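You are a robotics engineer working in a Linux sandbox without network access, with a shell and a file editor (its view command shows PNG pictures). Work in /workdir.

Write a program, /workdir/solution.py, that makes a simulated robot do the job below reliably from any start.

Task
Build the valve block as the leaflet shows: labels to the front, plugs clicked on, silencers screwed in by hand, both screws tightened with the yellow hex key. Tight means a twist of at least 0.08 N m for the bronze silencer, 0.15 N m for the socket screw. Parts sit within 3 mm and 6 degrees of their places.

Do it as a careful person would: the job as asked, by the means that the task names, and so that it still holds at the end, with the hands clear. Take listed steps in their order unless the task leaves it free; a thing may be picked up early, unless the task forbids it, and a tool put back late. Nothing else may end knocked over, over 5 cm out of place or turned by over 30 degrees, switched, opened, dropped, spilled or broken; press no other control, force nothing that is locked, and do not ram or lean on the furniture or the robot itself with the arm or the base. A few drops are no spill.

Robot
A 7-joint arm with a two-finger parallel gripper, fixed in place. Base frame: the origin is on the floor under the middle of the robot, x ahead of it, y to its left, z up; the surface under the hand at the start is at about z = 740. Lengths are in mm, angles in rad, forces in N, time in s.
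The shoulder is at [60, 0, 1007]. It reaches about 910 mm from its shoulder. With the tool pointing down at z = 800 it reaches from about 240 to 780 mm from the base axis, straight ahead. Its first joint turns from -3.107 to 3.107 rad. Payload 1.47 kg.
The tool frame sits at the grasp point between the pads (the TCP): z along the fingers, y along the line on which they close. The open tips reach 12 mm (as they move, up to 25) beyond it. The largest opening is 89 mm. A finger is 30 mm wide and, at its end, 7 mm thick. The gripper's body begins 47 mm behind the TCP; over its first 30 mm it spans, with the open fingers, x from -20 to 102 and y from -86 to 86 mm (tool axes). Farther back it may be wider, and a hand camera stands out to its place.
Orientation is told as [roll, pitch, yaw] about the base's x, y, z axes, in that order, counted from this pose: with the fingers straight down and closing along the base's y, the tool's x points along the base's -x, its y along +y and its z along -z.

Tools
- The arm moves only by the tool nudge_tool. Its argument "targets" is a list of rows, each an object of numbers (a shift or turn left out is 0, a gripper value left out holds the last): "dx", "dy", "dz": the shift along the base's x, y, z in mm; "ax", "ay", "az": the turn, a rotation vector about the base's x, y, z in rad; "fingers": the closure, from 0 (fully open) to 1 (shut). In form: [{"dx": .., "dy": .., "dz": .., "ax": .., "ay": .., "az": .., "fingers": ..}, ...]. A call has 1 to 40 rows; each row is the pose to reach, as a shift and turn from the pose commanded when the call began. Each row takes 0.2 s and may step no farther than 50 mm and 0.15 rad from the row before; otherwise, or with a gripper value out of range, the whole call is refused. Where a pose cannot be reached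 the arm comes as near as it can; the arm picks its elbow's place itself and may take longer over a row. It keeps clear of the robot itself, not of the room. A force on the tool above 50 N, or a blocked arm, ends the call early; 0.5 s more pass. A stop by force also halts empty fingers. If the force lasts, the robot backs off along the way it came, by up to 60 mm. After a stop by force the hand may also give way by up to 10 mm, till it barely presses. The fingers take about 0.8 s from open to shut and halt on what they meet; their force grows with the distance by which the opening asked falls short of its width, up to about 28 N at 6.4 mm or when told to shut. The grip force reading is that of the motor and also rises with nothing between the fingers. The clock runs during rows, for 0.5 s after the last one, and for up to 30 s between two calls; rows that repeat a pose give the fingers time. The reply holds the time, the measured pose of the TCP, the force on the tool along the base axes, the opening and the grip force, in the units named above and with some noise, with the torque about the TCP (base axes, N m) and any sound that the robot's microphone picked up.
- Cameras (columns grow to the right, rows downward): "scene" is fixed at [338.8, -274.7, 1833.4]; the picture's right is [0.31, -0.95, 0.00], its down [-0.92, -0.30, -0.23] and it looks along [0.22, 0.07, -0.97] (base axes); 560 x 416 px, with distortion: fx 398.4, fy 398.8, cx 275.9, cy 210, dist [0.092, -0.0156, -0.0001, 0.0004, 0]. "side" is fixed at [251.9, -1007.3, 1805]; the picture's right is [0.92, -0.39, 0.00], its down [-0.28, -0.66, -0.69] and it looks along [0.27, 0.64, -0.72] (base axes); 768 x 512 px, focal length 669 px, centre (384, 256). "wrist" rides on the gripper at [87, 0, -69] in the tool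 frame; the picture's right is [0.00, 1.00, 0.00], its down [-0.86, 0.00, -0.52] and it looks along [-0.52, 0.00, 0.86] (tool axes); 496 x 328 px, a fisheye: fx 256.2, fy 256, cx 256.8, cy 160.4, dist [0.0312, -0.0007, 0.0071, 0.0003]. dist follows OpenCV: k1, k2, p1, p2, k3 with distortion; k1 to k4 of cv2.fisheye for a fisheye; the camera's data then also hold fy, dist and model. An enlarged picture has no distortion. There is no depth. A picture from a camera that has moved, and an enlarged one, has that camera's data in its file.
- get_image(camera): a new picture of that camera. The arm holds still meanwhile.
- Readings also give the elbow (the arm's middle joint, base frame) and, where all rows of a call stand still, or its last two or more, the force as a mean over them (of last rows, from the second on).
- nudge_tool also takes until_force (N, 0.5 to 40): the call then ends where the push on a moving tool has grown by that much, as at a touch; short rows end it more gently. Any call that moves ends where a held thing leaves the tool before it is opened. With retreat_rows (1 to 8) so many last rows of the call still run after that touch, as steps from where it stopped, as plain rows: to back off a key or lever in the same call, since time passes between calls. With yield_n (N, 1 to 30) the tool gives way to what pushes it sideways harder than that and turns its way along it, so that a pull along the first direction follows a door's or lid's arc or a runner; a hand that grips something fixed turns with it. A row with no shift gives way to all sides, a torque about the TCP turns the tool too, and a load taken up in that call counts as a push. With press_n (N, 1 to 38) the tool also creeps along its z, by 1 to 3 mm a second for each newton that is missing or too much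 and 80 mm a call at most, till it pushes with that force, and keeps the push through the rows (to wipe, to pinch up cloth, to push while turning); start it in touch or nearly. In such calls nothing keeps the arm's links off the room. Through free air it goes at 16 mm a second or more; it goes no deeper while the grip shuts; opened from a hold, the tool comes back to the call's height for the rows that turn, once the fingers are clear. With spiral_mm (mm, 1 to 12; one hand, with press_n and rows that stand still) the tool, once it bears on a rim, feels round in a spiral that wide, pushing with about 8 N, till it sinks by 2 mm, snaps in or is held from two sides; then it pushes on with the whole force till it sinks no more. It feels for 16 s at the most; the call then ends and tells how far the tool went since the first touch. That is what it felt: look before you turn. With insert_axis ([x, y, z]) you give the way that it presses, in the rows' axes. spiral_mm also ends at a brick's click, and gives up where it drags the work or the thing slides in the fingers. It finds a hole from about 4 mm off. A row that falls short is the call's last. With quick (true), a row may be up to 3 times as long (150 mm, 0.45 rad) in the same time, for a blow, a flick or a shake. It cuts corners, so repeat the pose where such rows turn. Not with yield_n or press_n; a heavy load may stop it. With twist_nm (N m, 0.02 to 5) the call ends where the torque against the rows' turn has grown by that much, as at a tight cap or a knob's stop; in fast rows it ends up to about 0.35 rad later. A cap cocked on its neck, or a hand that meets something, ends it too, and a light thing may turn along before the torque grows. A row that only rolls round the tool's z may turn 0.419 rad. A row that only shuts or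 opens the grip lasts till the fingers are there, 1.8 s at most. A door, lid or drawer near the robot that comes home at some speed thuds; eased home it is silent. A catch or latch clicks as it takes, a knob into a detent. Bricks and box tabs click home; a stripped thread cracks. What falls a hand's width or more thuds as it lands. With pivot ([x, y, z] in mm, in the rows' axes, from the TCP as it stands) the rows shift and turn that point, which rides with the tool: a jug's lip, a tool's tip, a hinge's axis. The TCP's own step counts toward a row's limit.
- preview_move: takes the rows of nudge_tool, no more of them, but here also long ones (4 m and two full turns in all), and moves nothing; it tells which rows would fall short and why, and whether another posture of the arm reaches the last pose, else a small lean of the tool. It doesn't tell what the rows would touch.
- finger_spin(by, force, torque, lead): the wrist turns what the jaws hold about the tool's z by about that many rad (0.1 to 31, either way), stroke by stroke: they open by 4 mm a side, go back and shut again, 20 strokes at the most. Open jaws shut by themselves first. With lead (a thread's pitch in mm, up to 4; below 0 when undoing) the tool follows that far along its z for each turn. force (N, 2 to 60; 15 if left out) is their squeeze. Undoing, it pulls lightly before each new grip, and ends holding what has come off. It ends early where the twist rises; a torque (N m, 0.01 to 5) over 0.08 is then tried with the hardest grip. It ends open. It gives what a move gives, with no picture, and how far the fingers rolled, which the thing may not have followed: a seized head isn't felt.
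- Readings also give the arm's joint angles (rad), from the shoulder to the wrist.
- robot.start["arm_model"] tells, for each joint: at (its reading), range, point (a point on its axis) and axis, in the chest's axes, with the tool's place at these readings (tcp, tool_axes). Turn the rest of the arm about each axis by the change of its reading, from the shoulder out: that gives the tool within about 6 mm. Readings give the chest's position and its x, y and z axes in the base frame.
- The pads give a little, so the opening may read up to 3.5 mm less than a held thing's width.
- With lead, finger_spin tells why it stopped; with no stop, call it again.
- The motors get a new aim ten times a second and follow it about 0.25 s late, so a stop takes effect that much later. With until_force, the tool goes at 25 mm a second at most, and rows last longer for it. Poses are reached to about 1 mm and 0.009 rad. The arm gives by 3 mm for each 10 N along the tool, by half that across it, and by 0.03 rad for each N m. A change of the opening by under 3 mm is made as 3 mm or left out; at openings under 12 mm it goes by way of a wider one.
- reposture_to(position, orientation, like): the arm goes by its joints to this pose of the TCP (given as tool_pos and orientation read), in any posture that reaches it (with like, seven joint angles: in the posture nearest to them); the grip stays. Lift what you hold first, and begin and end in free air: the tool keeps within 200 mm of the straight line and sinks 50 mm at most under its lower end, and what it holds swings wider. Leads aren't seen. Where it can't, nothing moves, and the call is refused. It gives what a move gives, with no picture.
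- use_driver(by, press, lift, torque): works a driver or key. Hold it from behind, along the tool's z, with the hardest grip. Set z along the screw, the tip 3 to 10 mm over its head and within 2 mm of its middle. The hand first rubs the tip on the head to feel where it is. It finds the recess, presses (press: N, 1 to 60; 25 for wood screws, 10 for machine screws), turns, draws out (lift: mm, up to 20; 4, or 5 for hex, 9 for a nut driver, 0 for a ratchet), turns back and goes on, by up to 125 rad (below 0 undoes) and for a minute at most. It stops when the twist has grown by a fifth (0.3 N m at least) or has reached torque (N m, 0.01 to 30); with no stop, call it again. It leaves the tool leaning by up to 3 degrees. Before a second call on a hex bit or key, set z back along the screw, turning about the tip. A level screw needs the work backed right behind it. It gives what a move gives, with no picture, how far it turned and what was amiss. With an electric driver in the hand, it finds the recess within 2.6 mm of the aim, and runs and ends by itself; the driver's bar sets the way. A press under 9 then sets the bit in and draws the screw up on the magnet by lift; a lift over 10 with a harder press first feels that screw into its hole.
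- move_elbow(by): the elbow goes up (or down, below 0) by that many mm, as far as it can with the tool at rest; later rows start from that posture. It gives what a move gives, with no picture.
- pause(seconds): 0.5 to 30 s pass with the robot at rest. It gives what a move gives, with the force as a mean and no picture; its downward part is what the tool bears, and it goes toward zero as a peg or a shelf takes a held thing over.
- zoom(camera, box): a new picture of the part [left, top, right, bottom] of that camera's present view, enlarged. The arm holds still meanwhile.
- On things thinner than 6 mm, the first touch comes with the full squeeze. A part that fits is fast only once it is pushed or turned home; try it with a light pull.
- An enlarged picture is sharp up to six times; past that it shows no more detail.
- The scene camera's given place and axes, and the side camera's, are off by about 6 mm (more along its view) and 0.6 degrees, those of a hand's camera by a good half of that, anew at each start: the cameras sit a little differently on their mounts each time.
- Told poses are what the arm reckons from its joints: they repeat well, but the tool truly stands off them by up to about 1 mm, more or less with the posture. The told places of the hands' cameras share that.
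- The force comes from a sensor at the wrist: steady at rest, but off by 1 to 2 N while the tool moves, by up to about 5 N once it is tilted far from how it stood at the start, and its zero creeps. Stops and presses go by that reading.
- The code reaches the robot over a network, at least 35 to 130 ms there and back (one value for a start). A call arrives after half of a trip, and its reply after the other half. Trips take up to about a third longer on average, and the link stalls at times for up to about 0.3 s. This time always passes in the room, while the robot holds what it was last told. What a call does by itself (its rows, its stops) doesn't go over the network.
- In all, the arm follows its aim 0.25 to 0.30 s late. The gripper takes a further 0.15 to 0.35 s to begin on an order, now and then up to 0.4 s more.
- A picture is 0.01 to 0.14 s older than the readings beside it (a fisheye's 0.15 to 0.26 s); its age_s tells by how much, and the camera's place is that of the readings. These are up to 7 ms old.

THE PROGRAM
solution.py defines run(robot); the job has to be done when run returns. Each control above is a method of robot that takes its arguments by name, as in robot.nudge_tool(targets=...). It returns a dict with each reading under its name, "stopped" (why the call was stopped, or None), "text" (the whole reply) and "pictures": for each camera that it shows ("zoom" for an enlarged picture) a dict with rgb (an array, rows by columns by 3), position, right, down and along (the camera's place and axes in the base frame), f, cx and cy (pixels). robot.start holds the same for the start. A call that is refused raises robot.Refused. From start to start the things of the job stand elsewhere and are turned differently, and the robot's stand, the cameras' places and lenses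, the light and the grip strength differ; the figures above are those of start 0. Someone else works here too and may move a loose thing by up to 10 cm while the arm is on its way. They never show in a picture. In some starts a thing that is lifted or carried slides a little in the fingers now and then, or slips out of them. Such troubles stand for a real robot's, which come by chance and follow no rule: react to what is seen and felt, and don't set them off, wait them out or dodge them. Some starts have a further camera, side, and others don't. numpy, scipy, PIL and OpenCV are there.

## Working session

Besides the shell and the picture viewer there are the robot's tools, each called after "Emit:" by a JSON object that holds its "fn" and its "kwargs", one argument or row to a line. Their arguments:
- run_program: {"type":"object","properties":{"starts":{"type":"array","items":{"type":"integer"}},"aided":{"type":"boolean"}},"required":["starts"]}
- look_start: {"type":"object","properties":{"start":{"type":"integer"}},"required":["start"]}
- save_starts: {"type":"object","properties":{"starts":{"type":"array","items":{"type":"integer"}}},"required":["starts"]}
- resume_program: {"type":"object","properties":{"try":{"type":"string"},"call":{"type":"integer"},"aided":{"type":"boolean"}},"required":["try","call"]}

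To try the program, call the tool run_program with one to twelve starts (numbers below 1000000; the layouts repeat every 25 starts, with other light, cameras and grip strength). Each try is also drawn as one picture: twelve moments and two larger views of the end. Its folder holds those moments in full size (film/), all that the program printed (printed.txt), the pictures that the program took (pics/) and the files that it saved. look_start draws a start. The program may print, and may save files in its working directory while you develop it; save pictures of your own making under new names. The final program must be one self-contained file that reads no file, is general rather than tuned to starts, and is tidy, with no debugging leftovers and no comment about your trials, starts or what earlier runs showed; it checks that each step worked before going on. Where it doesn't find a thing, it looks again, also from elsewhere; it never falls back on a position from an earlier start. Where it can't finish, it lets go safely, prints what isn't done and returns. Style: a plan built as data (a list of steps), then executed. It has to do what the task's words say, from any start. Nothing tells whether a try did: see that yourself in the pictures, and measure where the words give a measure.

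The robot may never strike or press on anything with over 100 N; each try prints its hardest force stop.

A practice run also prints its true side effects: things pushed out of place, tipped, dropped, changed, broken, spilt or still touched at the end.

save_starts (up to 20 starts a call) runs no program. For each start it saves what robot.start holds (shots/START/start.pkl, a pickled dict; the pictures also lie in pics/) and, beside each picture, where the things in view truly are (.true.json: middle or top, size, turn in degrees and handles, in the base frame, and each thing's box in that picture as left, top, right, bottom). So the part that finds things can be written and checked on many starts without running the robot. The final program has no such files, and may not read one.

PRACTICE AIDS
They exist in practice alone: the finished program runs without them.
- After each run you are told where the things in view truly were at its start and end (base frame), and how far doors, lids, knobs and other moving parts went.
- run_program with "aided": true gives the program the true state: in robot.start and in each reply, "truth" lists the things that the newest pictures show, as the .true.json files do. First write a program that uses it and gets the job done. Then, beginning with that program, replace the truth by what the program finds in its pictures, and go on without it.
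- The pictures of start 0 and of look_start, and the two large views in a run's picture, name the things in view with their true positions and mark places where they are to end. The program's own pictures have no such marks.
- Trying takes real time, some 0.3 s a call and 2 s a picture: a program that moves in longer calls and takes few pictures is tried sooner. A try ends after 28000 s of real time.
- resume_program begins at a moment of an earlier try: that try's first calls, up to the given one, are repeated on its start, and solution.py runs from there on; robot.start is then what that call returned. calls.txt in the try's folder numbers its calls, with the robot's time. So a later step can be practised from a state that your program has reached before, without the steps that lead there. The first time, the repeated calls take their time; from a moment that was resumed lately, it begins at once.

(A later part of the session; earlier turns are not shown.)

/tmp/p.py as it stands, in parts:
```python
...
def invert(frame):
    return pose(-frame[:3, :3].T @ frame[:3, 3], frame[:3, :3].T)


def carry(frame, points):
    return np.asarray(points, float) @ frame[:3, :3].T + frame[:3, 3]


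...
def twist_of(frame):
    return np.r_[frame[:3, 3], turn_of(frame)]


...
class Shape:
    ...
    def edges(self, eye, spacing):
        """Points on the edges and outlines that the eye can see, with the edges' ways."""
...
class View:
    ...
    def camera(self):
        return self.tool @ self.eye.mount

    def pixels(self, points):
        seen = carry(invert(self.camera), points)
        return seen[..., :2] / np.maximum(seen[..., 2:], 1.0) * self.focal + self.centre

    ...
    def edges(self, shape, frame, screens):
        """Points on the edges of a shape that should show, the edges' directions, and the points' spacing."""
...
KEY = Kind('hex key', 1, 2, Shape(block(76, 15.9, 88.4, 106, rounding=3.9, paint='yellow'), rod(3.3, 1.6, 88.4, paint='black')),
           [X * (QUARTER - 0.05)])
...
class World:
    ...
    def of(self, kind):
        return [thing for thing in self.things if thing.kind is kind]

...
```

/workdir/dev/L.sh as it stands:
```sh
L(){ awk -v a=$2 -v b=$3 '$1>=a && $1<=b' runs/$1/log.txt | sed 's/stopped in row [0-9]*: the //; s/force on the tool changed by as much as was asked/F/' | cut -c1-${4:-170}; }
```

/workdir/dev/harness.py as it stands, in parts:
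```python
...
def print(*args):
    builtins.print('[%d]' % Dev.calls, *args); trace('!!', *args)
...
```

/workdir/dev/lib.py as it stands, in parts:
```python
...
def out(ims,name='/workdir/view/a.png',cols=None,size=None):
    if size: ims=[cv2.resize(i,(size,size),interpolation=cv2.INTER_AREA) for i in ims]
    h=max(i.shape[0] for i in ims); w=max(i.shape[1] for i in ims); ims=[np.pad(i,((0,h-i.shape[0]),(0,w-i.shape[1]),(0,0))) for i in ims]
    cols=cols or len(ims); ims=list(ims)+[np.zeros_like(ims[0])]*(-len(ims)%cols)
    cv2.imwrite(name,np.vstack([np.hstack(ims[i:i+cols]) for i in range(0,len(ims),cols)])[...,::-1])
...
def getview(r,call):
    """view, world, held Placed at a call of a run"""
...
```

View /workdir/view/a.png

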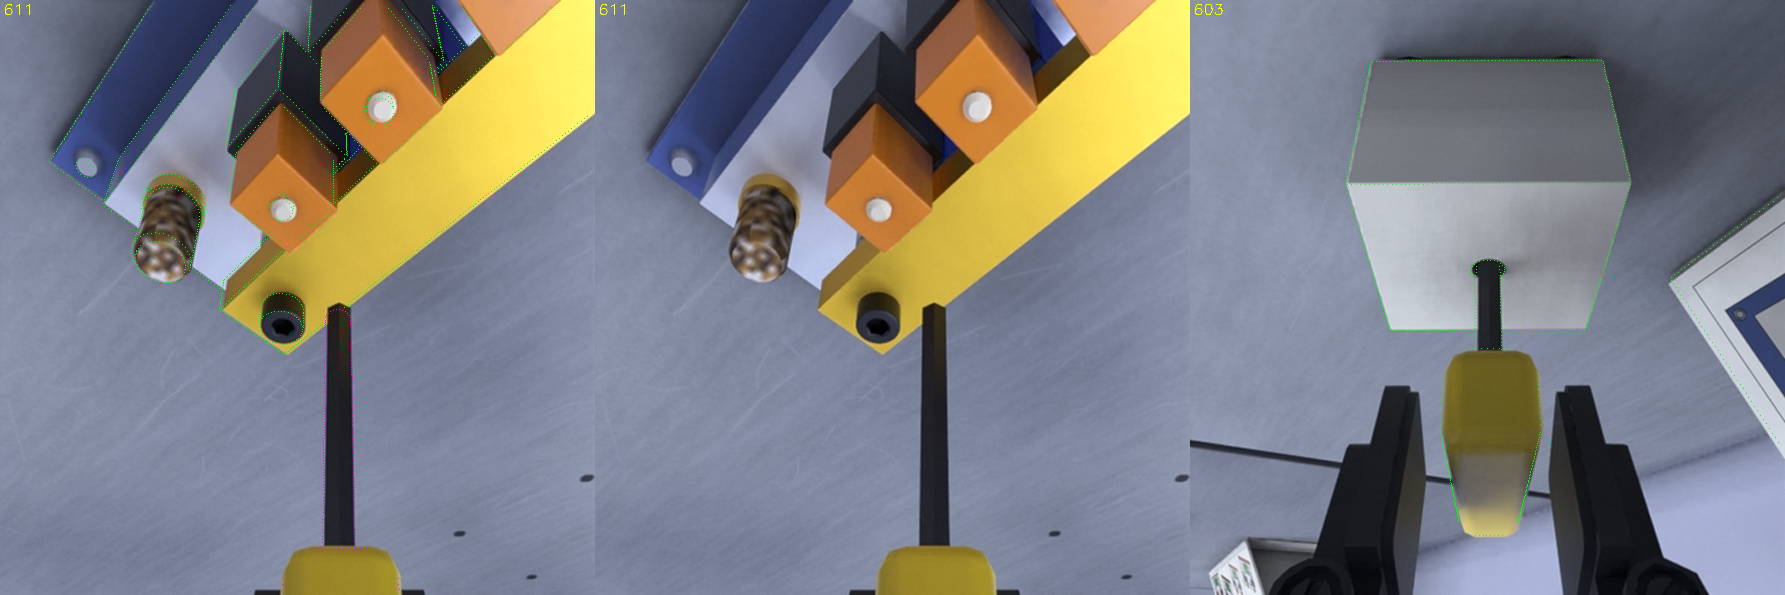

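```bash
cd /workdir; . dev/L.sh; L 029_start128 585 612 200 | grep -v " wind "; echo; L 029_start128 700 712 200; sed -n 703,709p runs/029_start128/calls.txt | cut -c1-250; echo; grep -n "!!" runs/029_start129/log.txt; L 029_start129 345 480 170 | grep -v " over " | cut -c1-150 | head -90
```

```text
 586 1039.1 over [0.3 0.3 0. ] [0.07 0.85 7.21]
 587 1040.8 tap [0.3 0.3 0. ] [-0.02  1.02  3.91] [-0.5 -0.9  0.1]
 595 1059.9 base manifold [ 0.17 -1.49  0.01] P(a8751 s0.99 p0.98 e1.00 m1648)
 595 1059.9 tip -0.015 90.595
 595 1059.9 held 0 [ 0.76  0.09 -0.  ][-0.002 -0.006 -0.   ] P(a1905 s0.58 p0.93 e0.98 m412) P(a1905 s0.58 p0.93 e0.98 m412)
 597 1062.2 over [0. 0. 0.] [ 0.07 -0.52  7.15]
 598 1063.9 tap [0. 0. 0.] [ 0.49 -0.36  4.55] [-0.2 -1.1  1. ]
 604 1070.8 base manifold [-0.15 -0.89 -0.01] P(a7223 s0.72 p1.00 e0.96 m1376)
 604 1070.8 tip -0.010 102.712
 604 1070.8 held 0 [0.15 0.01 0.  ][-0.003 -0.    -0.004] P(a2438 s0.74 p0.96 e0.98 m463) P(a2438 s0.74 p0.96 e0.98 m463)
 606 1074.5 over [-0.3  0.3  0. ] [-0.49  0.43  7.38]
 607 1076.8 tap [-0.3  0.3  0. ] [0.56 1.12 0.3 ] [-0.6 -0.6  0.9]

 703 1190.8 measured screw [-0.36  0.12  0.01] [ 0.02  0.03 -0.04][-0.001  0.    -0.005] P(a182 s1.00 p0.80 e0.98 m83)
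 703 1190.8 ==== step 22 put the key back cpu 93
 707 1199.7 >> heard: thud
 711 1205.7 noticed hex key <[ 460.3 -440.7  743.5] yaw -3.14 zz 0.05> P(a2310 s1.00 p0.91 e0.99 m521)
703 1190.8 s zoom
704 1193.1 s reposture_to
705 1194.2 s nudge_tool
706 1197.8 s nudge_tool
707 1199.7 s nudge_tool
708 1201.0 s nudge_tool
709 1204.7 s reposture_to

264: 447  733.0 !! put a plug on valve 3: the plug does not go into its seat
480: 832 1356.1 !! done
 349  608.2 held 0 [ 0.2  -0.45 -0.02][ 0.001 -0.009  0.   ] P(a476 s0.96 p0.83 e0.94 m147) P(a476 s0.96 p0.83 e0.94 m147)
 357  619.2 examined plug <[540.5 160.5 740.1] yaw 1.95 zz 1.00> P(a575 s1.00 p0.99 e0.83 m144) [(0, 0), (74, 39), (79, 35), (81, 35), (82, 17)]
 357  619.2 pick plug <[540.5 160.5 740.1] yaw -1.19 zz 1.00> 20 <[ 0.  0. 31.] yaw 3.14 zz -1.00> None
 360  624.5 before closing P(a619 s1.00 p0.97 e0.81 m139) 0.972
 366  634.5 base valve [ 0.38 -0.38 -0.  ] P(a1612 s1.00 p0.97 e0.98 m464)
 366  634.5 held 0 [ 0.06 -0.58 -0.  ][0.001 0.004 0.002] P(a549 s0.89 p0.98 e0.73 m98) P(a549 s0.89 p0.98 e0.73 m98)
 370  641.4 rim 0.050 F
 372  642.4 base valve [0.73 0.03 0.  ] P(a1166 s0.87 p0.98 e0.95 m289)
 372  642.4 held 0 [ 0.23 -0.06  0.01][-0.    -0.03   0.001] P(a543 s0.88 p0.98 e0.75 m100) P(a543 s0.88 p0.98 e0.75 m100)
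 375  647.1 tap [0. 0. 0.] [-0.   -0.06  5.73] [-0.4 -0.4 -0.3]
 377  648.2 base valve [0.12 0.24 0.  ] P(a1187 s0.89 p0.99 e0.91 m308)
 377  648.2 held 0 [0.1  0.01 0.01][-0.    -0.003  0.001] P(a544 s0.88 p0.98 e0.74 m100) P(a544 s0.88 p0.98 e0.74 m100)
 380  653.1 tap [0.  0.3 0. ] [0.4  0.62 6.34] [-0.6 -0.6  0.2]
 382  654.1 base valve [0.05 0.41 0.  ] P(a1251 s0.90 p1.00 e0.94 m333)
 382  654.1 held 0 [-0.02 -0.08  0.01][-0.    -0.002  0.001] P(a542 s0.88 p0.98 e0.75 m100) P(a542 s0.88 p0.98 e0.75 m100)
 385  658.9 tap [-0.6  0.   0. ] [-0.25  0.74  6.64] [-0.4 -0.3  0.3]
 387  659.9 base valve [0.04 0.5  0.  ] P(a1235 s0.89 p1.00 e0.94 m324)
 387  659.9 held 0 [ 0.03 -0.01  0.01][-0.     0.     0.001] P(a545 s0.89 p0.98 e0.72 m94) P(a545 s0.89 p0.98 e0.72 m94)
 390  664.7 tap [-0.3 -0.3  0. ] [-0.23  0.18  6.25] [-0.1 -0.9 -0.2]
 392  665.7 base valve [ 0.1   0.29 -0.  ] P(a1210 s0.88 p1.00 e0.95 m328)
 392  665.7 held 0 [-0.09 -0.03  0.01][-0.     0.001  0.001] P(a542 s0.88 p0.98 e0.75 m100) P(a542 s0.88 p0.98 e0.75 m100)
 394  669.6 tap [ 0.3 -0.6  0. ] [ 0.43 -0.4   6.06] [-0.4 -0.3 -0.3]
 396  670.7 base valve [ 0.34  0.27 -0.  ] P(a1184 s0.89 p0.99 e0.91 m307)
 396  670.7 held 0 [0.05 0.02 0.01][-0.    -0.001  0.001] P(a544 s0.88 p0.98 e0.74 m98) P(a544 s0.88 p0.98 e0.74 m98)
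 399  675.5 tap [-0.6 -0.6  0. ] [-0.53 -0.63  6.57] [ 0.  -0.5  0.3]
 401  676.5 base valve [0.06 0.46 0.  ] P(a1147 s0.87 p1.00 e0.92 m293)
 401  676.5 held 0 [-0.01 -0.06  0.01][ 0.    -0.     0.001] P(a546 s0.89 p0.98 e0.74 m98) P(a546 s0.89 p0.98 e0.74 m98)
 404  681.4 tap [-0.9  0.3  0. ] [-0.42  0.37  6.48] [ 1.  -1.1 -0.2]
 406  682.5 base valve [-0.07  0.35  0.  ] P(a1234 s0.89 p0.98 e0.94 m304)
 406  682.5 held 0 [-0.05  0.06  0.  ][0.001 0.005 0.001] P(a543 s0.88 p0.98 e0.76 m104) P(a543 s0.88 p0.98 e0.76 m104)
 408  686.2 tap [0.9 0.  0. ] [0.48 0.12 6.27] [-0.4 -0.4 -0.5]
 410  687.3 base valve [0.48 0.37 0.  ] P(a1233 s0.90 p0.99 e0.95 m312)
 410  687.3 held 0 [ 0.05 -0.06  0.01][ 0.001 -0.003  0.001] P(a545 s0.89 p0.98 e0.77 m106) P(a545 s0.89 p0.98 e0.77 m106)
 413  692.1 tap [ 0.3 -1.2  0. ] [ 0.29 -1.65  7.38] [-0.4 -0.4  0. ]
 415  693.1 base valve [0.01 0.6  0.  ] P(a1152 s0.87 p0.99 e0.90 m291)
 415  693.1 held 0 [-0.08  0.03  0.  ][0.    0.003 0.001] P(a540 s0.88 p0.97 e0.76 m104) P(a540 s0.88 p0.97 e0.76 m104)
 417  697.0 tap [-1.2  0.   0. ] [-0.51 -0.15  5.68] [ 0.3 -0.7 -0.6]
 419  698.0 base valve [0.12 0.36 0.  ] P(a1248 s0.90 p0.98 e0.95 m324)
 419  698.0 held 0 [-0.02  0.01  0.01][-0.    -0.002  0.   ] P(a543 s0.88 p0.98 e0.74 m99) P(a543 s0.88 p0.98 e0.74 m99)
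 422  702.8 tap [1.2 0.  0. ] [ 0.84 -0.23  6.69] [-0.2 -0.4 -0.4]
 424  703.9 base valve [-0.02  0.44 -0.  ] P(a1270 s0.91 p0.99 e0.92 m300)
 424  703.9 held 0 [0.14 0.07 0.01][-0.    -0.003  0.   ] P(a544 s0.88 p0.98 e0.75 m100) P(a544 s0.88 p0.98 e0.75 m100)
 427  708.8 tap [-1.2  0.3  0. ] [-0.67 -0.07  5.6 ] [ 0.3 -0.6 -0.7]
 429  709.9 base valve [-0.08  0.24 -0.  ] P(a1223 s0.89 p0.98 e0.94 m305)
 429  709.9 held 0 [-0.12  0.05  0.01][-0.001  0.003  0.   ] P(a545 s0.89 p0.98 e0.74 m99) P(a545 s0.89 p0.98 e0.74 m99)
 432  714.7 tap [ 0.3 -0.9  0. ] [ 0.62 -1.29  7.  ] [-0.4  0.  -0.3]
 434  715.8 base valve [-0.01  0.34  0.  ] P(a1142 s0.88 p0.99 e0.97 m293)
 434  715.8 held 0 [0.04 0.06 0.  ][-0.001  0.     0.   ] P(a544 s0.88 p0.98 e0.74 m99) P(a544 s0.88 p0.98 e0.74 m99)
 436  719.5 tap [1.2 0.6 0. ] [1.41 0.75 7.31] [-0.1 -0.3 -0.1]
 438  720.6 base valve [-0.01  0.09 -0.  ] P(a1204 s0.89 p1.00 e0.94 m306)
 438  720.6 held 0 [-0.05  0.01  0.01][-0.001 -0.001  0.   ] P(a545 s0.89 p0.97 e0.75 m101) P(a545 s0.89 p0.97 e0.75 m101)
 441  725.6 tap [-1.2  0.6  0. ] [-0.4   0.15  5.71] [ 0.4 -0.4 -0.8]
 443  726.7 base valve [-0.09  0.36 -0.  ] P(a1262 s0.90 p0.98 e0.97 m325)
 443  726.7 held 0 [0.12 0.01 0.01][-0.001 -0.006 -0.   ] P(a545 s0.89 p0.98 e0.75 m100) P(a545 s0.89 p0.98 e0.75 m100)
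 445  730.5 tap [-1.2  0.6  0. ] [-0.42  0.32  6.03] [-0.3 -0.6 -0.8]
 447  733.0 !! put a plug on valve 3: the plug does not go into its seat
 449  734.0 base valve [-0.3   0.66  0.  ] P(a1653 s1.00 p0.98 e0.99 m477)
 449  734.0 held 0 [ 0.05 -0.14  0.16][-0.001 -0.01   0.   ] P(a541 s0.88 p0.97 e0.75 m98) P(a541 s0.88 p0.97 e0.75 m98)
 453  740.8 rim 0.700 F
 455  741.8 base valve [-0.21  0.37  0.  ] P(a1204 s0.87 p0.98 e0.93 m294)
 455  741.8 held 0 [0.34 0.07 0.01][0.    0.016 0.001] P(a548 s0.89 p0.98 e0.75 m105) P(a548 s0.89 p0.98 e0.75 m105)
 457  745.8 tap [0. 0. 0.] [0.11 0.58 5.39] [-0.3 -0.4 -0.6]
 459  746.8 base valve [-0.23  0.41  0.01] P(a1257 s0.90 p0.99 e0.93 m329)
 459  746.8 held 0 [-0.07 -0.02  0.01][0.    0.006 0.   ] P(a546 s0.89 p0.98 e0.77 m108) P(a546 s0.89 p0.98 e0.77 m108)
 462  751.8 tap [ 0.  -0.3  0. ] [-0.25 -0.43  5.6 ] [-0.4 -0.3 -0.6]
 464  752.9 base valve [-0.4   0.13  0.  ] P(a1168 s0.89 p1.00 e0.96 m326)
 464  752.9 held 0 [-0.03 -0.02  0.01][0.001 0.001 0.   ] P(a547 s0.89 p0.98 e0.76 m108) P(a547 s0.89 p0.98 e0.76 m108)
 467  757.7 tap [0.3 0.  0. ] [0.76 0.33 5.81] [-0.2 -0.2 -0.6]
 469  758.7 base valve [ 0.19 -0.22  0.  ] P(a1212 s0.90 p0.99 e0.93 m296)
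 469  758.7 held 0 [-0.05 -0.02  0.01][ 0.     0.002 -0.   ] P(a543 s0.88 p0.98 e0.76 m106) P(a543 s0.88 p0.98 e0.76 m106)
 471  762.6 tap [ 0.3 -0.3  0. ] [ 0.4  -0.22  5.81] [-0.3 -0.1 -0.7]
 473  763.6 base valve [ 0.12 -0.41 -0.  ] P(a1192 s0.89 p0.99 e0.92 m294)
 473  763.6 held 0 [0.01 0.04 0.01][ 0.    -0.004  0.   ] P(a546 s0.89 p0.98 e0.76 m106) P(a546 s0.89 p0.98 e0.76 m106)
 476  768.6 tap [-0.6  0.3  0. ] [-0.79 -0.07  5.92] [-0.2 -0.2 -0.5]
 478  769.7 base valve [-0.27 -0.42 -0.  ] P(a1169 s0.89 p1.00 e0.94 m312)
 478  769.7 held 0 [0.02 0.02 0.01][0.    0.002 0.   ] P(a547 s0.89 p0.98 e0.77 m109) P(a547 s0.89 p0.98 e0.77 m109)
 480  774.3 tap [-0.3  0.6  0. ] [0.08 0.76 1.03] [-0.3 -0.3  0.2]
```

```bash
cd /workdir; cat src/c_kin.py; cat dev/harness.py; cat dev/w2.py; grep -h "pick hex key" runs/02[1-9]*/log.txt | cut -c1-170
```

```text
# ---------------------------------------------------------------- the arm's geometry

BENCH = 740.0
SHOULDER = np.array([60.0, 0.0, 1007.0])
UPPER_ARM, FOREARM = (293.0, 52.5), (342.5, -77.5)      # along each link and across it
WRIST_ACROSS, WRIST_ALONG = 76.0, 246.8                 # from the wrist joint to the TCP
STRETCH = 643.0                                         # farthest the wrist joint is sent from the shoulder
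ROLL_LIMIT = 2.9                                        # of the last joint, with room to spare
HAND_DOWN = np.diag([-1.0, 1.0, -1.0])


def joints_for(tool, stretch=STRETCH, roll_limit=ROLL_LIMIT):
    """The elbow-up joint angles that put the tool at this pose, or None."""
    upper, fore = math.hypot(*UPPER_ARM), math.hypot(*FOREARM)
    along = tool[:3, 2]
    root = tool[:3, 3] - WRIST_ALONG * along - SHOULDER
    forearm = np.array([root[0], root[1], 0.0])
    for _ in range(25):
        out = forearm - (forearm @ along) * along
        out /= norm(out) + 1e-9
        wrist = root - WRIST_ACROSS * out
        span = min(max(norm(wrist), 100.0), upper + fore - 1e-3)
        swing = heading(wrist)
        pitch = math.atan2(math.hypot(wrist[0], wrist[1]), wrist[2])
        lift = pitch - math.acos((upper ** 2 + span ** 2 - fore ** 2) / (2 * upper * span))
        drop = pitch + math.acos((fore ** 2 + span ** 2 - upper ** 2) / (2 * fore * span))
        lift, drop = lift - math.atan2(*UPPER_ARM[::-1]), drop - math.atan2(*FOREARM[::-1])
        before = forearm
        forearm = np.array([math.sin(drop) * math.cos(swing), math.sin(drop) * math.sin(swing), math.cos(drop)])
        if norm(forearm - before) < 1e-3:
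            break
    else:
        return None
    bend = math.acos(np.clip(forearm @ along, -1, 1))
    if not 200 < norm(wrist) <= stretch or bend < 0.3:
        return None
    hinge, elbow = np.cross(out, along), np.array([-math.sin(swing), math.cos(swing), 0.0])
    forearm_roll = math.atan2(np.cross(elbow, hinge) @ forearm, elbow @ hinge)
    roll = math.atan2(np.cross(out, tool[:3, 0]) @ along, out @ tool[:3, 0])
    if abs(roll) > roll_limit or abs(forearm_roll) > 1.9:
        return None
    return np.array([swing, lift, 0.0, drop - lift, forearm_roll, bend, roll])


def tool_at(joints):
    """The tool's pose at these joint angles."""
    frame = pose(SHOULDER)
    links = [(Z, (0, 0, 0)), (Y, (0, 0, 0)), (Z, (UPPER_ARM[1], 0, UPPER_ARM[0])),
             (Y, (FOREARM[1], 0, FOREARM[0])), (Z, (0, 0, 0)), (Y, (-WRIST_ACROSS, 0, WRIST_ALONG)), (Z, (0, 0, 0))]
    for (axis, reach), angle in zip(links, joints):
        frame = frame @ pose(axes=turn(axis * angle)) @ pose(reach)
    return frame @ pose(axes=turn(Z * math.pi))


def hand_down(place, yaw):
    return pose(place, turn(Z * yaw) @ HAND_DOWN)


def tip_depth(opening):
    """How far the finger tips reach beyond the TCP at this opening."""
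    return math.sqrt(55 ** 2 - (opening / 2 - 9) ** 2) - 30




# ================================================================ dev harness
import builtins, pickle, copyreg, os, time, traceback, glob
np.set_printoptions(suppress=True, linewidth=250, precision=2)
class Dev:
    calls = 0; t = 0.0; log = open('log.txt', 'w'); views = []; fitter = None
def _fmt(a):
    if isinstance(a, np.ndarray) and a.shape == (4, 4):
        return '<%s yaw %.2f zz %.2f>' % (np.round(a[:3, 3], 1), heading(a[:, 0]), a[2, 2])
    if isinstance(a, Proof): return 'P(a%d s%.2f p%.2f e%.2f m%d)' % a
    if isinstance(a, (float, np.floating)): return '%.3f' % a
    if isinstance(a, np.ndarray) and a.shape == (6,): return '%s%s' % (np.round(a[:3], 2), np.array2string(a[3:], precision=3))
    if isinstance(a, str): return a.split(';')[0][:110] if a.startswith('stopped') else a
    return str(a)
def trace(*args):
    if args[0] == 'view':
        v, f = args[1], Dev.fitter
        Dev.views.append(dict(call=Dev.calls, tool=v.tool, opening=f.arm.opening, f=v.focal, cx=v.centre[0], cy=v.centre[1], mount=f.eye.mount, cast=f.eye.cast,
                              things=[(t.kind.name, t.pose, t.fixed) for t in f.world.things], held=f.world.held and (f.world.held.kind.name, f.in_hand), truth=Dev.truth))
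        pickle.dump(Dev.views, open('views.pkl', 'wb')); return
    builtins.print('%4d %6.1f' % (Dev.calls, Dev.t), *map(_fmt, args), file=Dev.log, flush=True)
def print(*args):
    builtins.print('[%d]' % Dev.calls, *args); trace('!!', *args)
class Counted:
    def __init__(self, robot): self._r = robot; self.start = robot.start; self.Refused = robot.Refused; Dev.truth = None
    def __getattr__(self, name):
        def call(**k):
            try: r = getattr(self._r, name)(**k)
            except self._r.Refused as e: trace('REFUSED', name, str(e)[:200]); raise
            Dev.calls += 1; Dev.t = r.get('time') or Dev.t; Dev.truth = r.get('truth')
            for l in r['text'].splitlines():
                if l.startswith('heard') or 'out of reach' in l or 'passed its limit' in l or 'left the' in l or 'short' in l: trace('>>', l[:200])
            return r
        return call
def _state(f):
    th = lambda t: t and dict(t.__dict__, kind=t.kind.name, shape=None, views=[])
    return dict(things=[th(t) for t in f.world.things], held=th(f.world.held), mount=f.eye.mount, cast=f.eye.cast, lens={k: v for k, v in f.eye.lens.items()},
                arm={k: v for k, v in f.arm.__dict__.items() if k not in ('robot', 'reply')}, hold=f.hold and f.world.held and [h is f.hold for h in HOLDS[f.world.held.kind]].index(True),
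                rest={k: v for k, v in f.__dict__.items() if k not in ('arm', 'world', 'eye', 'hold')}, calls=Dev.calls)
def _restore(robot, s):
    def th(d):
        k = next(k for k in KINDS if k.name == d['kind']); t = Thing(k, d['pose']); t.__dict__.update(d, kind=k, shape=k.shape); return t
    robot.start = dict(robot.start, pictures={'wrist': s['lens']}, **{'opening': 0, 'stopped': None, 'tool_pos': [0, 0, 0], 'orientation': [0, 0, 0], 'wrist_force': [0] * 3, 'moment': [0] * 3, 'joint angles': [0] * 7})
    f = Fitter(robot); f.__dict__.update(s['rest']); f.arm.__dict__.update(s['arm']); f.eye.mount, f.eye.cast = s['mount'], s['cast']
    f.world.things = [th(d) for d in s['things']]; f.world.held = s['held'] and th(s['held'])
    f.hold = f.world.held and HOLDS[f.world.held.kind][s['hold']]; Dev.calls = s['calls']
    return f
def run(robot):
    robot = Counted(robot); first = 0
    if RESUME:
        first = RESUME[1]; fitter = _restore(robot, pickle.load(open('/workdir/runs/%s/state%02d.pkl' % RESUME, 'rb')))
    else: fitter = Fitter(robot)
    Dev.fitter = fitter
    try:
        for number, step in list(enumerate(PLAN))[first:LAST]:
            pickle.dump(_state(fitter), open('state%02d.pkl' % number, 'wb')); trace('==== step', number, step.words, 'cpu %.0f' % time.process_time())
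            if number in SKIP: continue
            if not carry_out(fitter, step):
                fitter.leave(); print('Not done from step', number, step.words); return
        pickle.dump(_state(fitter), open('state%02d.pkl' % (number + 1), 'wb')); print('done')
    except Exception:
        trace(traceback.format_exc()); raise
exec(open('/workdir/dev/lib.py').read())
K={k.name:k for k in KINDS}
def world(s):
    W=World()
    for n,p,f in pickle.load(open(f'/tmp/world{s}.pkl','rb')):
        t=Thing(K[n],p); t.fixed=f; W.things.append(t)
    return W
if __name__=='__main__':
  for s in map(int,sys.argv[1:]):
    W=world(s); M=W.of(MANIFOLD)[0].pose; q=joints_for(lookout(600,10,QUARTER)); line=[]
    for st in PLAN:
        if st.skill is Fitter.mount: kind,place=st.details[:2]
        elif st.skill is Fitter.tighten_with_key: kind,place=KEY,np.array(st.details[1])+Z*4.7
        else: continue
        seat=M@pose(place); t0=time.time()
        suited=lambda h,g: seat_for(seat,kind,Room([t for t in W.things if t.fixed or t.kind is not kind]),h,g)
        serves=lambda h,g: suited(h,g) is not None
        plans=[(t,plan_pick(W,t,serves,q)) for t in W.loose(kind)]
        t,p=min(plans,key=lambda pl:(pl[1] is None,bool(pl[1]) and pl[1].goal is not None))
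        d='NONE(%s zz%.1f)'%(t.middle.round(),t.pose[2,2]) if p is None else 'w%d t%.2f%s'%(p.hold.width,tilt_of(p.pose@p.grip),'' if p.goal is None else ' R')
        if p and p.goal is None:
            a=shifted(p.pose@p.grip,Z*55); b=shifted(suited(p.hold,p.grip),Z*WAYS[kind].hover)@p.grip
            if joints_for(b) is None: d+=' UNREACH'
            else:
                r=route(Room(W.besides(t)),a,b,joints_for(a),p.hold.width,[Placed(kind.shape,invert(p.grip))])
                d+=' NOROUTE' if r is None else ' +%d'%(r[0][2,3]-a[2,3])
        line.append('%s:%s %.0fs'%(kind.name[:3],d,time.time()-t0))
        if kind is not KEY: t.pose=seat; t.fixed=True
    print(s,' | '.join(line))
 561 1041.1 pick hex key <[ 662.1 -310.1  747.8] yaw -1.57 zz 1.00> 76 <[  0.    0.  104.7] yaw 1.57 zz -1.00> None
 542 1040.5 pick hex key <[ 695.  -216.   747.9] yaw 1.21 zz 1.00> 76 <[  0.    0.  104.7] yaw -1.57 zz -1.00> None
 575 1098.5 pick hex key <[ 614.  -345.4  747.9] yaw -2.21 zz 1.00> 76 <[  0.    0.  104.7] yaw 1.57 zz -1.00> None
 542 1040.7 pick hex key <[ 694.8 -216.   748. ] yaw -1.94 zz 1.00> 76 <[  0.    0.  104.7] yaw 1.57 zz -1.00> None
 545  974.6 pick hex key <[ 624.4 -403.1  747.8] yaw 0.94 zz 1.00> 76 <[  0.    0.  104.7] yaw -1.57 zz -1.00> None
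 533 1009.7 pick hex key <[ 734.8 -366.6  747.7] yaw 1.26 zz 1.00> 76 <[  0.    2.  104.5] yaw -1.57 zz -0.97> None
 545  996.5 pick hex key <[ 723.9 -220.5  747.9] yaw 1.30 zz 1.00> 76 <[  0.    0.  104.7] yaw -1.57 zz -1.00> None
 600 1052.1 pick hex key <[ 710.4 -446.4  747.4] yaw -1.04 zz 1.00> 16 <[ -6.8   0.  111.5] yaw 3.14 zz -0.91> None
 559 1003.7 pick hex key <[ 734.4 -366.5  747.9] yaw 1.26 zz 1.00> 76 <[  0.    2.  104.5] yaw -1.57 zz -0.97> None
 714 1213.5 pick hex key <[ 459.8 -440.4  743.7] yaw 3.14 zz 0.05> 7 <[ 0.  18.4 75.4] yaw 1.57 zz -0.94> None
 737 1246.7 pick hex key <[ 391.6 -308.   743.9] yaw 2.36 zz 0.04> 76 <[ 0. 11. 98.] yaw 1.57 zz -0.09> <[ 351.4 -348.6  743.5] yaw 2.36 zz 0.05>
 749 1266.3 pick hex key <[ 385.9 -311.1  743.9] yaw 2.35 zz 0.04> 76 <[ 0.  11.1 98. ] yaw -1.57 zz -0.09> <[ 351.4 -348.6  743.5] yaw 2.36 zz 0.05>
 764 1290.5 pick hex key <[ 352.9 -348.1  743.4] yaw 2.36 zz 0.05> 76 <[ 0.  15.2 99.3] yaw 1.57 zz -0.87> None
 644 1101.2 pick hex key <[ 711.2 -272.7  747.8] yaw -1.20 zz 1.00> 76 <[  0.   -0.7 104.7] yaw 1.57 zz -1.00> None
 537  976.5 pick hex key <[ 747.9 -350.6  747.8] yaw -1.74 zz 1.00> 76 <[  0.   -2.6 104.3] yaw 1.57 zz -0.94> None
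```

```bash
cd /workdir; cat > /tmp/d5.py <<'E'
exec(open('/workdir/dev/lib.py').read())
ims=[]
for c in (603,611,621,631):
    v,W,held=getview('029_start125',c)
    key=held or W.of(KEY)[0]
    print(c,'in tool',np.round(twist_of(invert(v.tool)@key.pose),3),'cam',np.round(carry(invert(key.pose),v.camera[:3,3]),1))
    im=v.rgb.copy()
    p,_=KEY.shape.edges(carry(invert(key.pose),v.camera[:3,3]),0.7)
    for u in v.pixels(carry(key.pose,p)): cv2.circle(im,tuple(int(x) for x in np.round(u)),0,(255,0,255),-1)
    ims.append(cv2.resize(im[200:,130:370],None,fx=2,fy=2,interpolation=cv2.INTER_CUBIC))
out(ims)
E
python3 /tmp/d5.py
```

```text
603 in tool [ 40.745   0.207 103.687  -3.066   0.003   0.678] cam [113.    0.8 131.7]
611 in tool [ 39.52   -0.    104.504  -0.     -2.708  -0.   ] cam [-114.3   -0.7  132. ]
621 in tool [ 33.578   0.331 111.778  -0.024  -2.717   0.01 ] cam [-121.4    1.7  137.3]
631 in tool [ 40.451   0.401 109.755  -0.024  -2.562   0.009] cam [-134.3    1.2  119. ]
```

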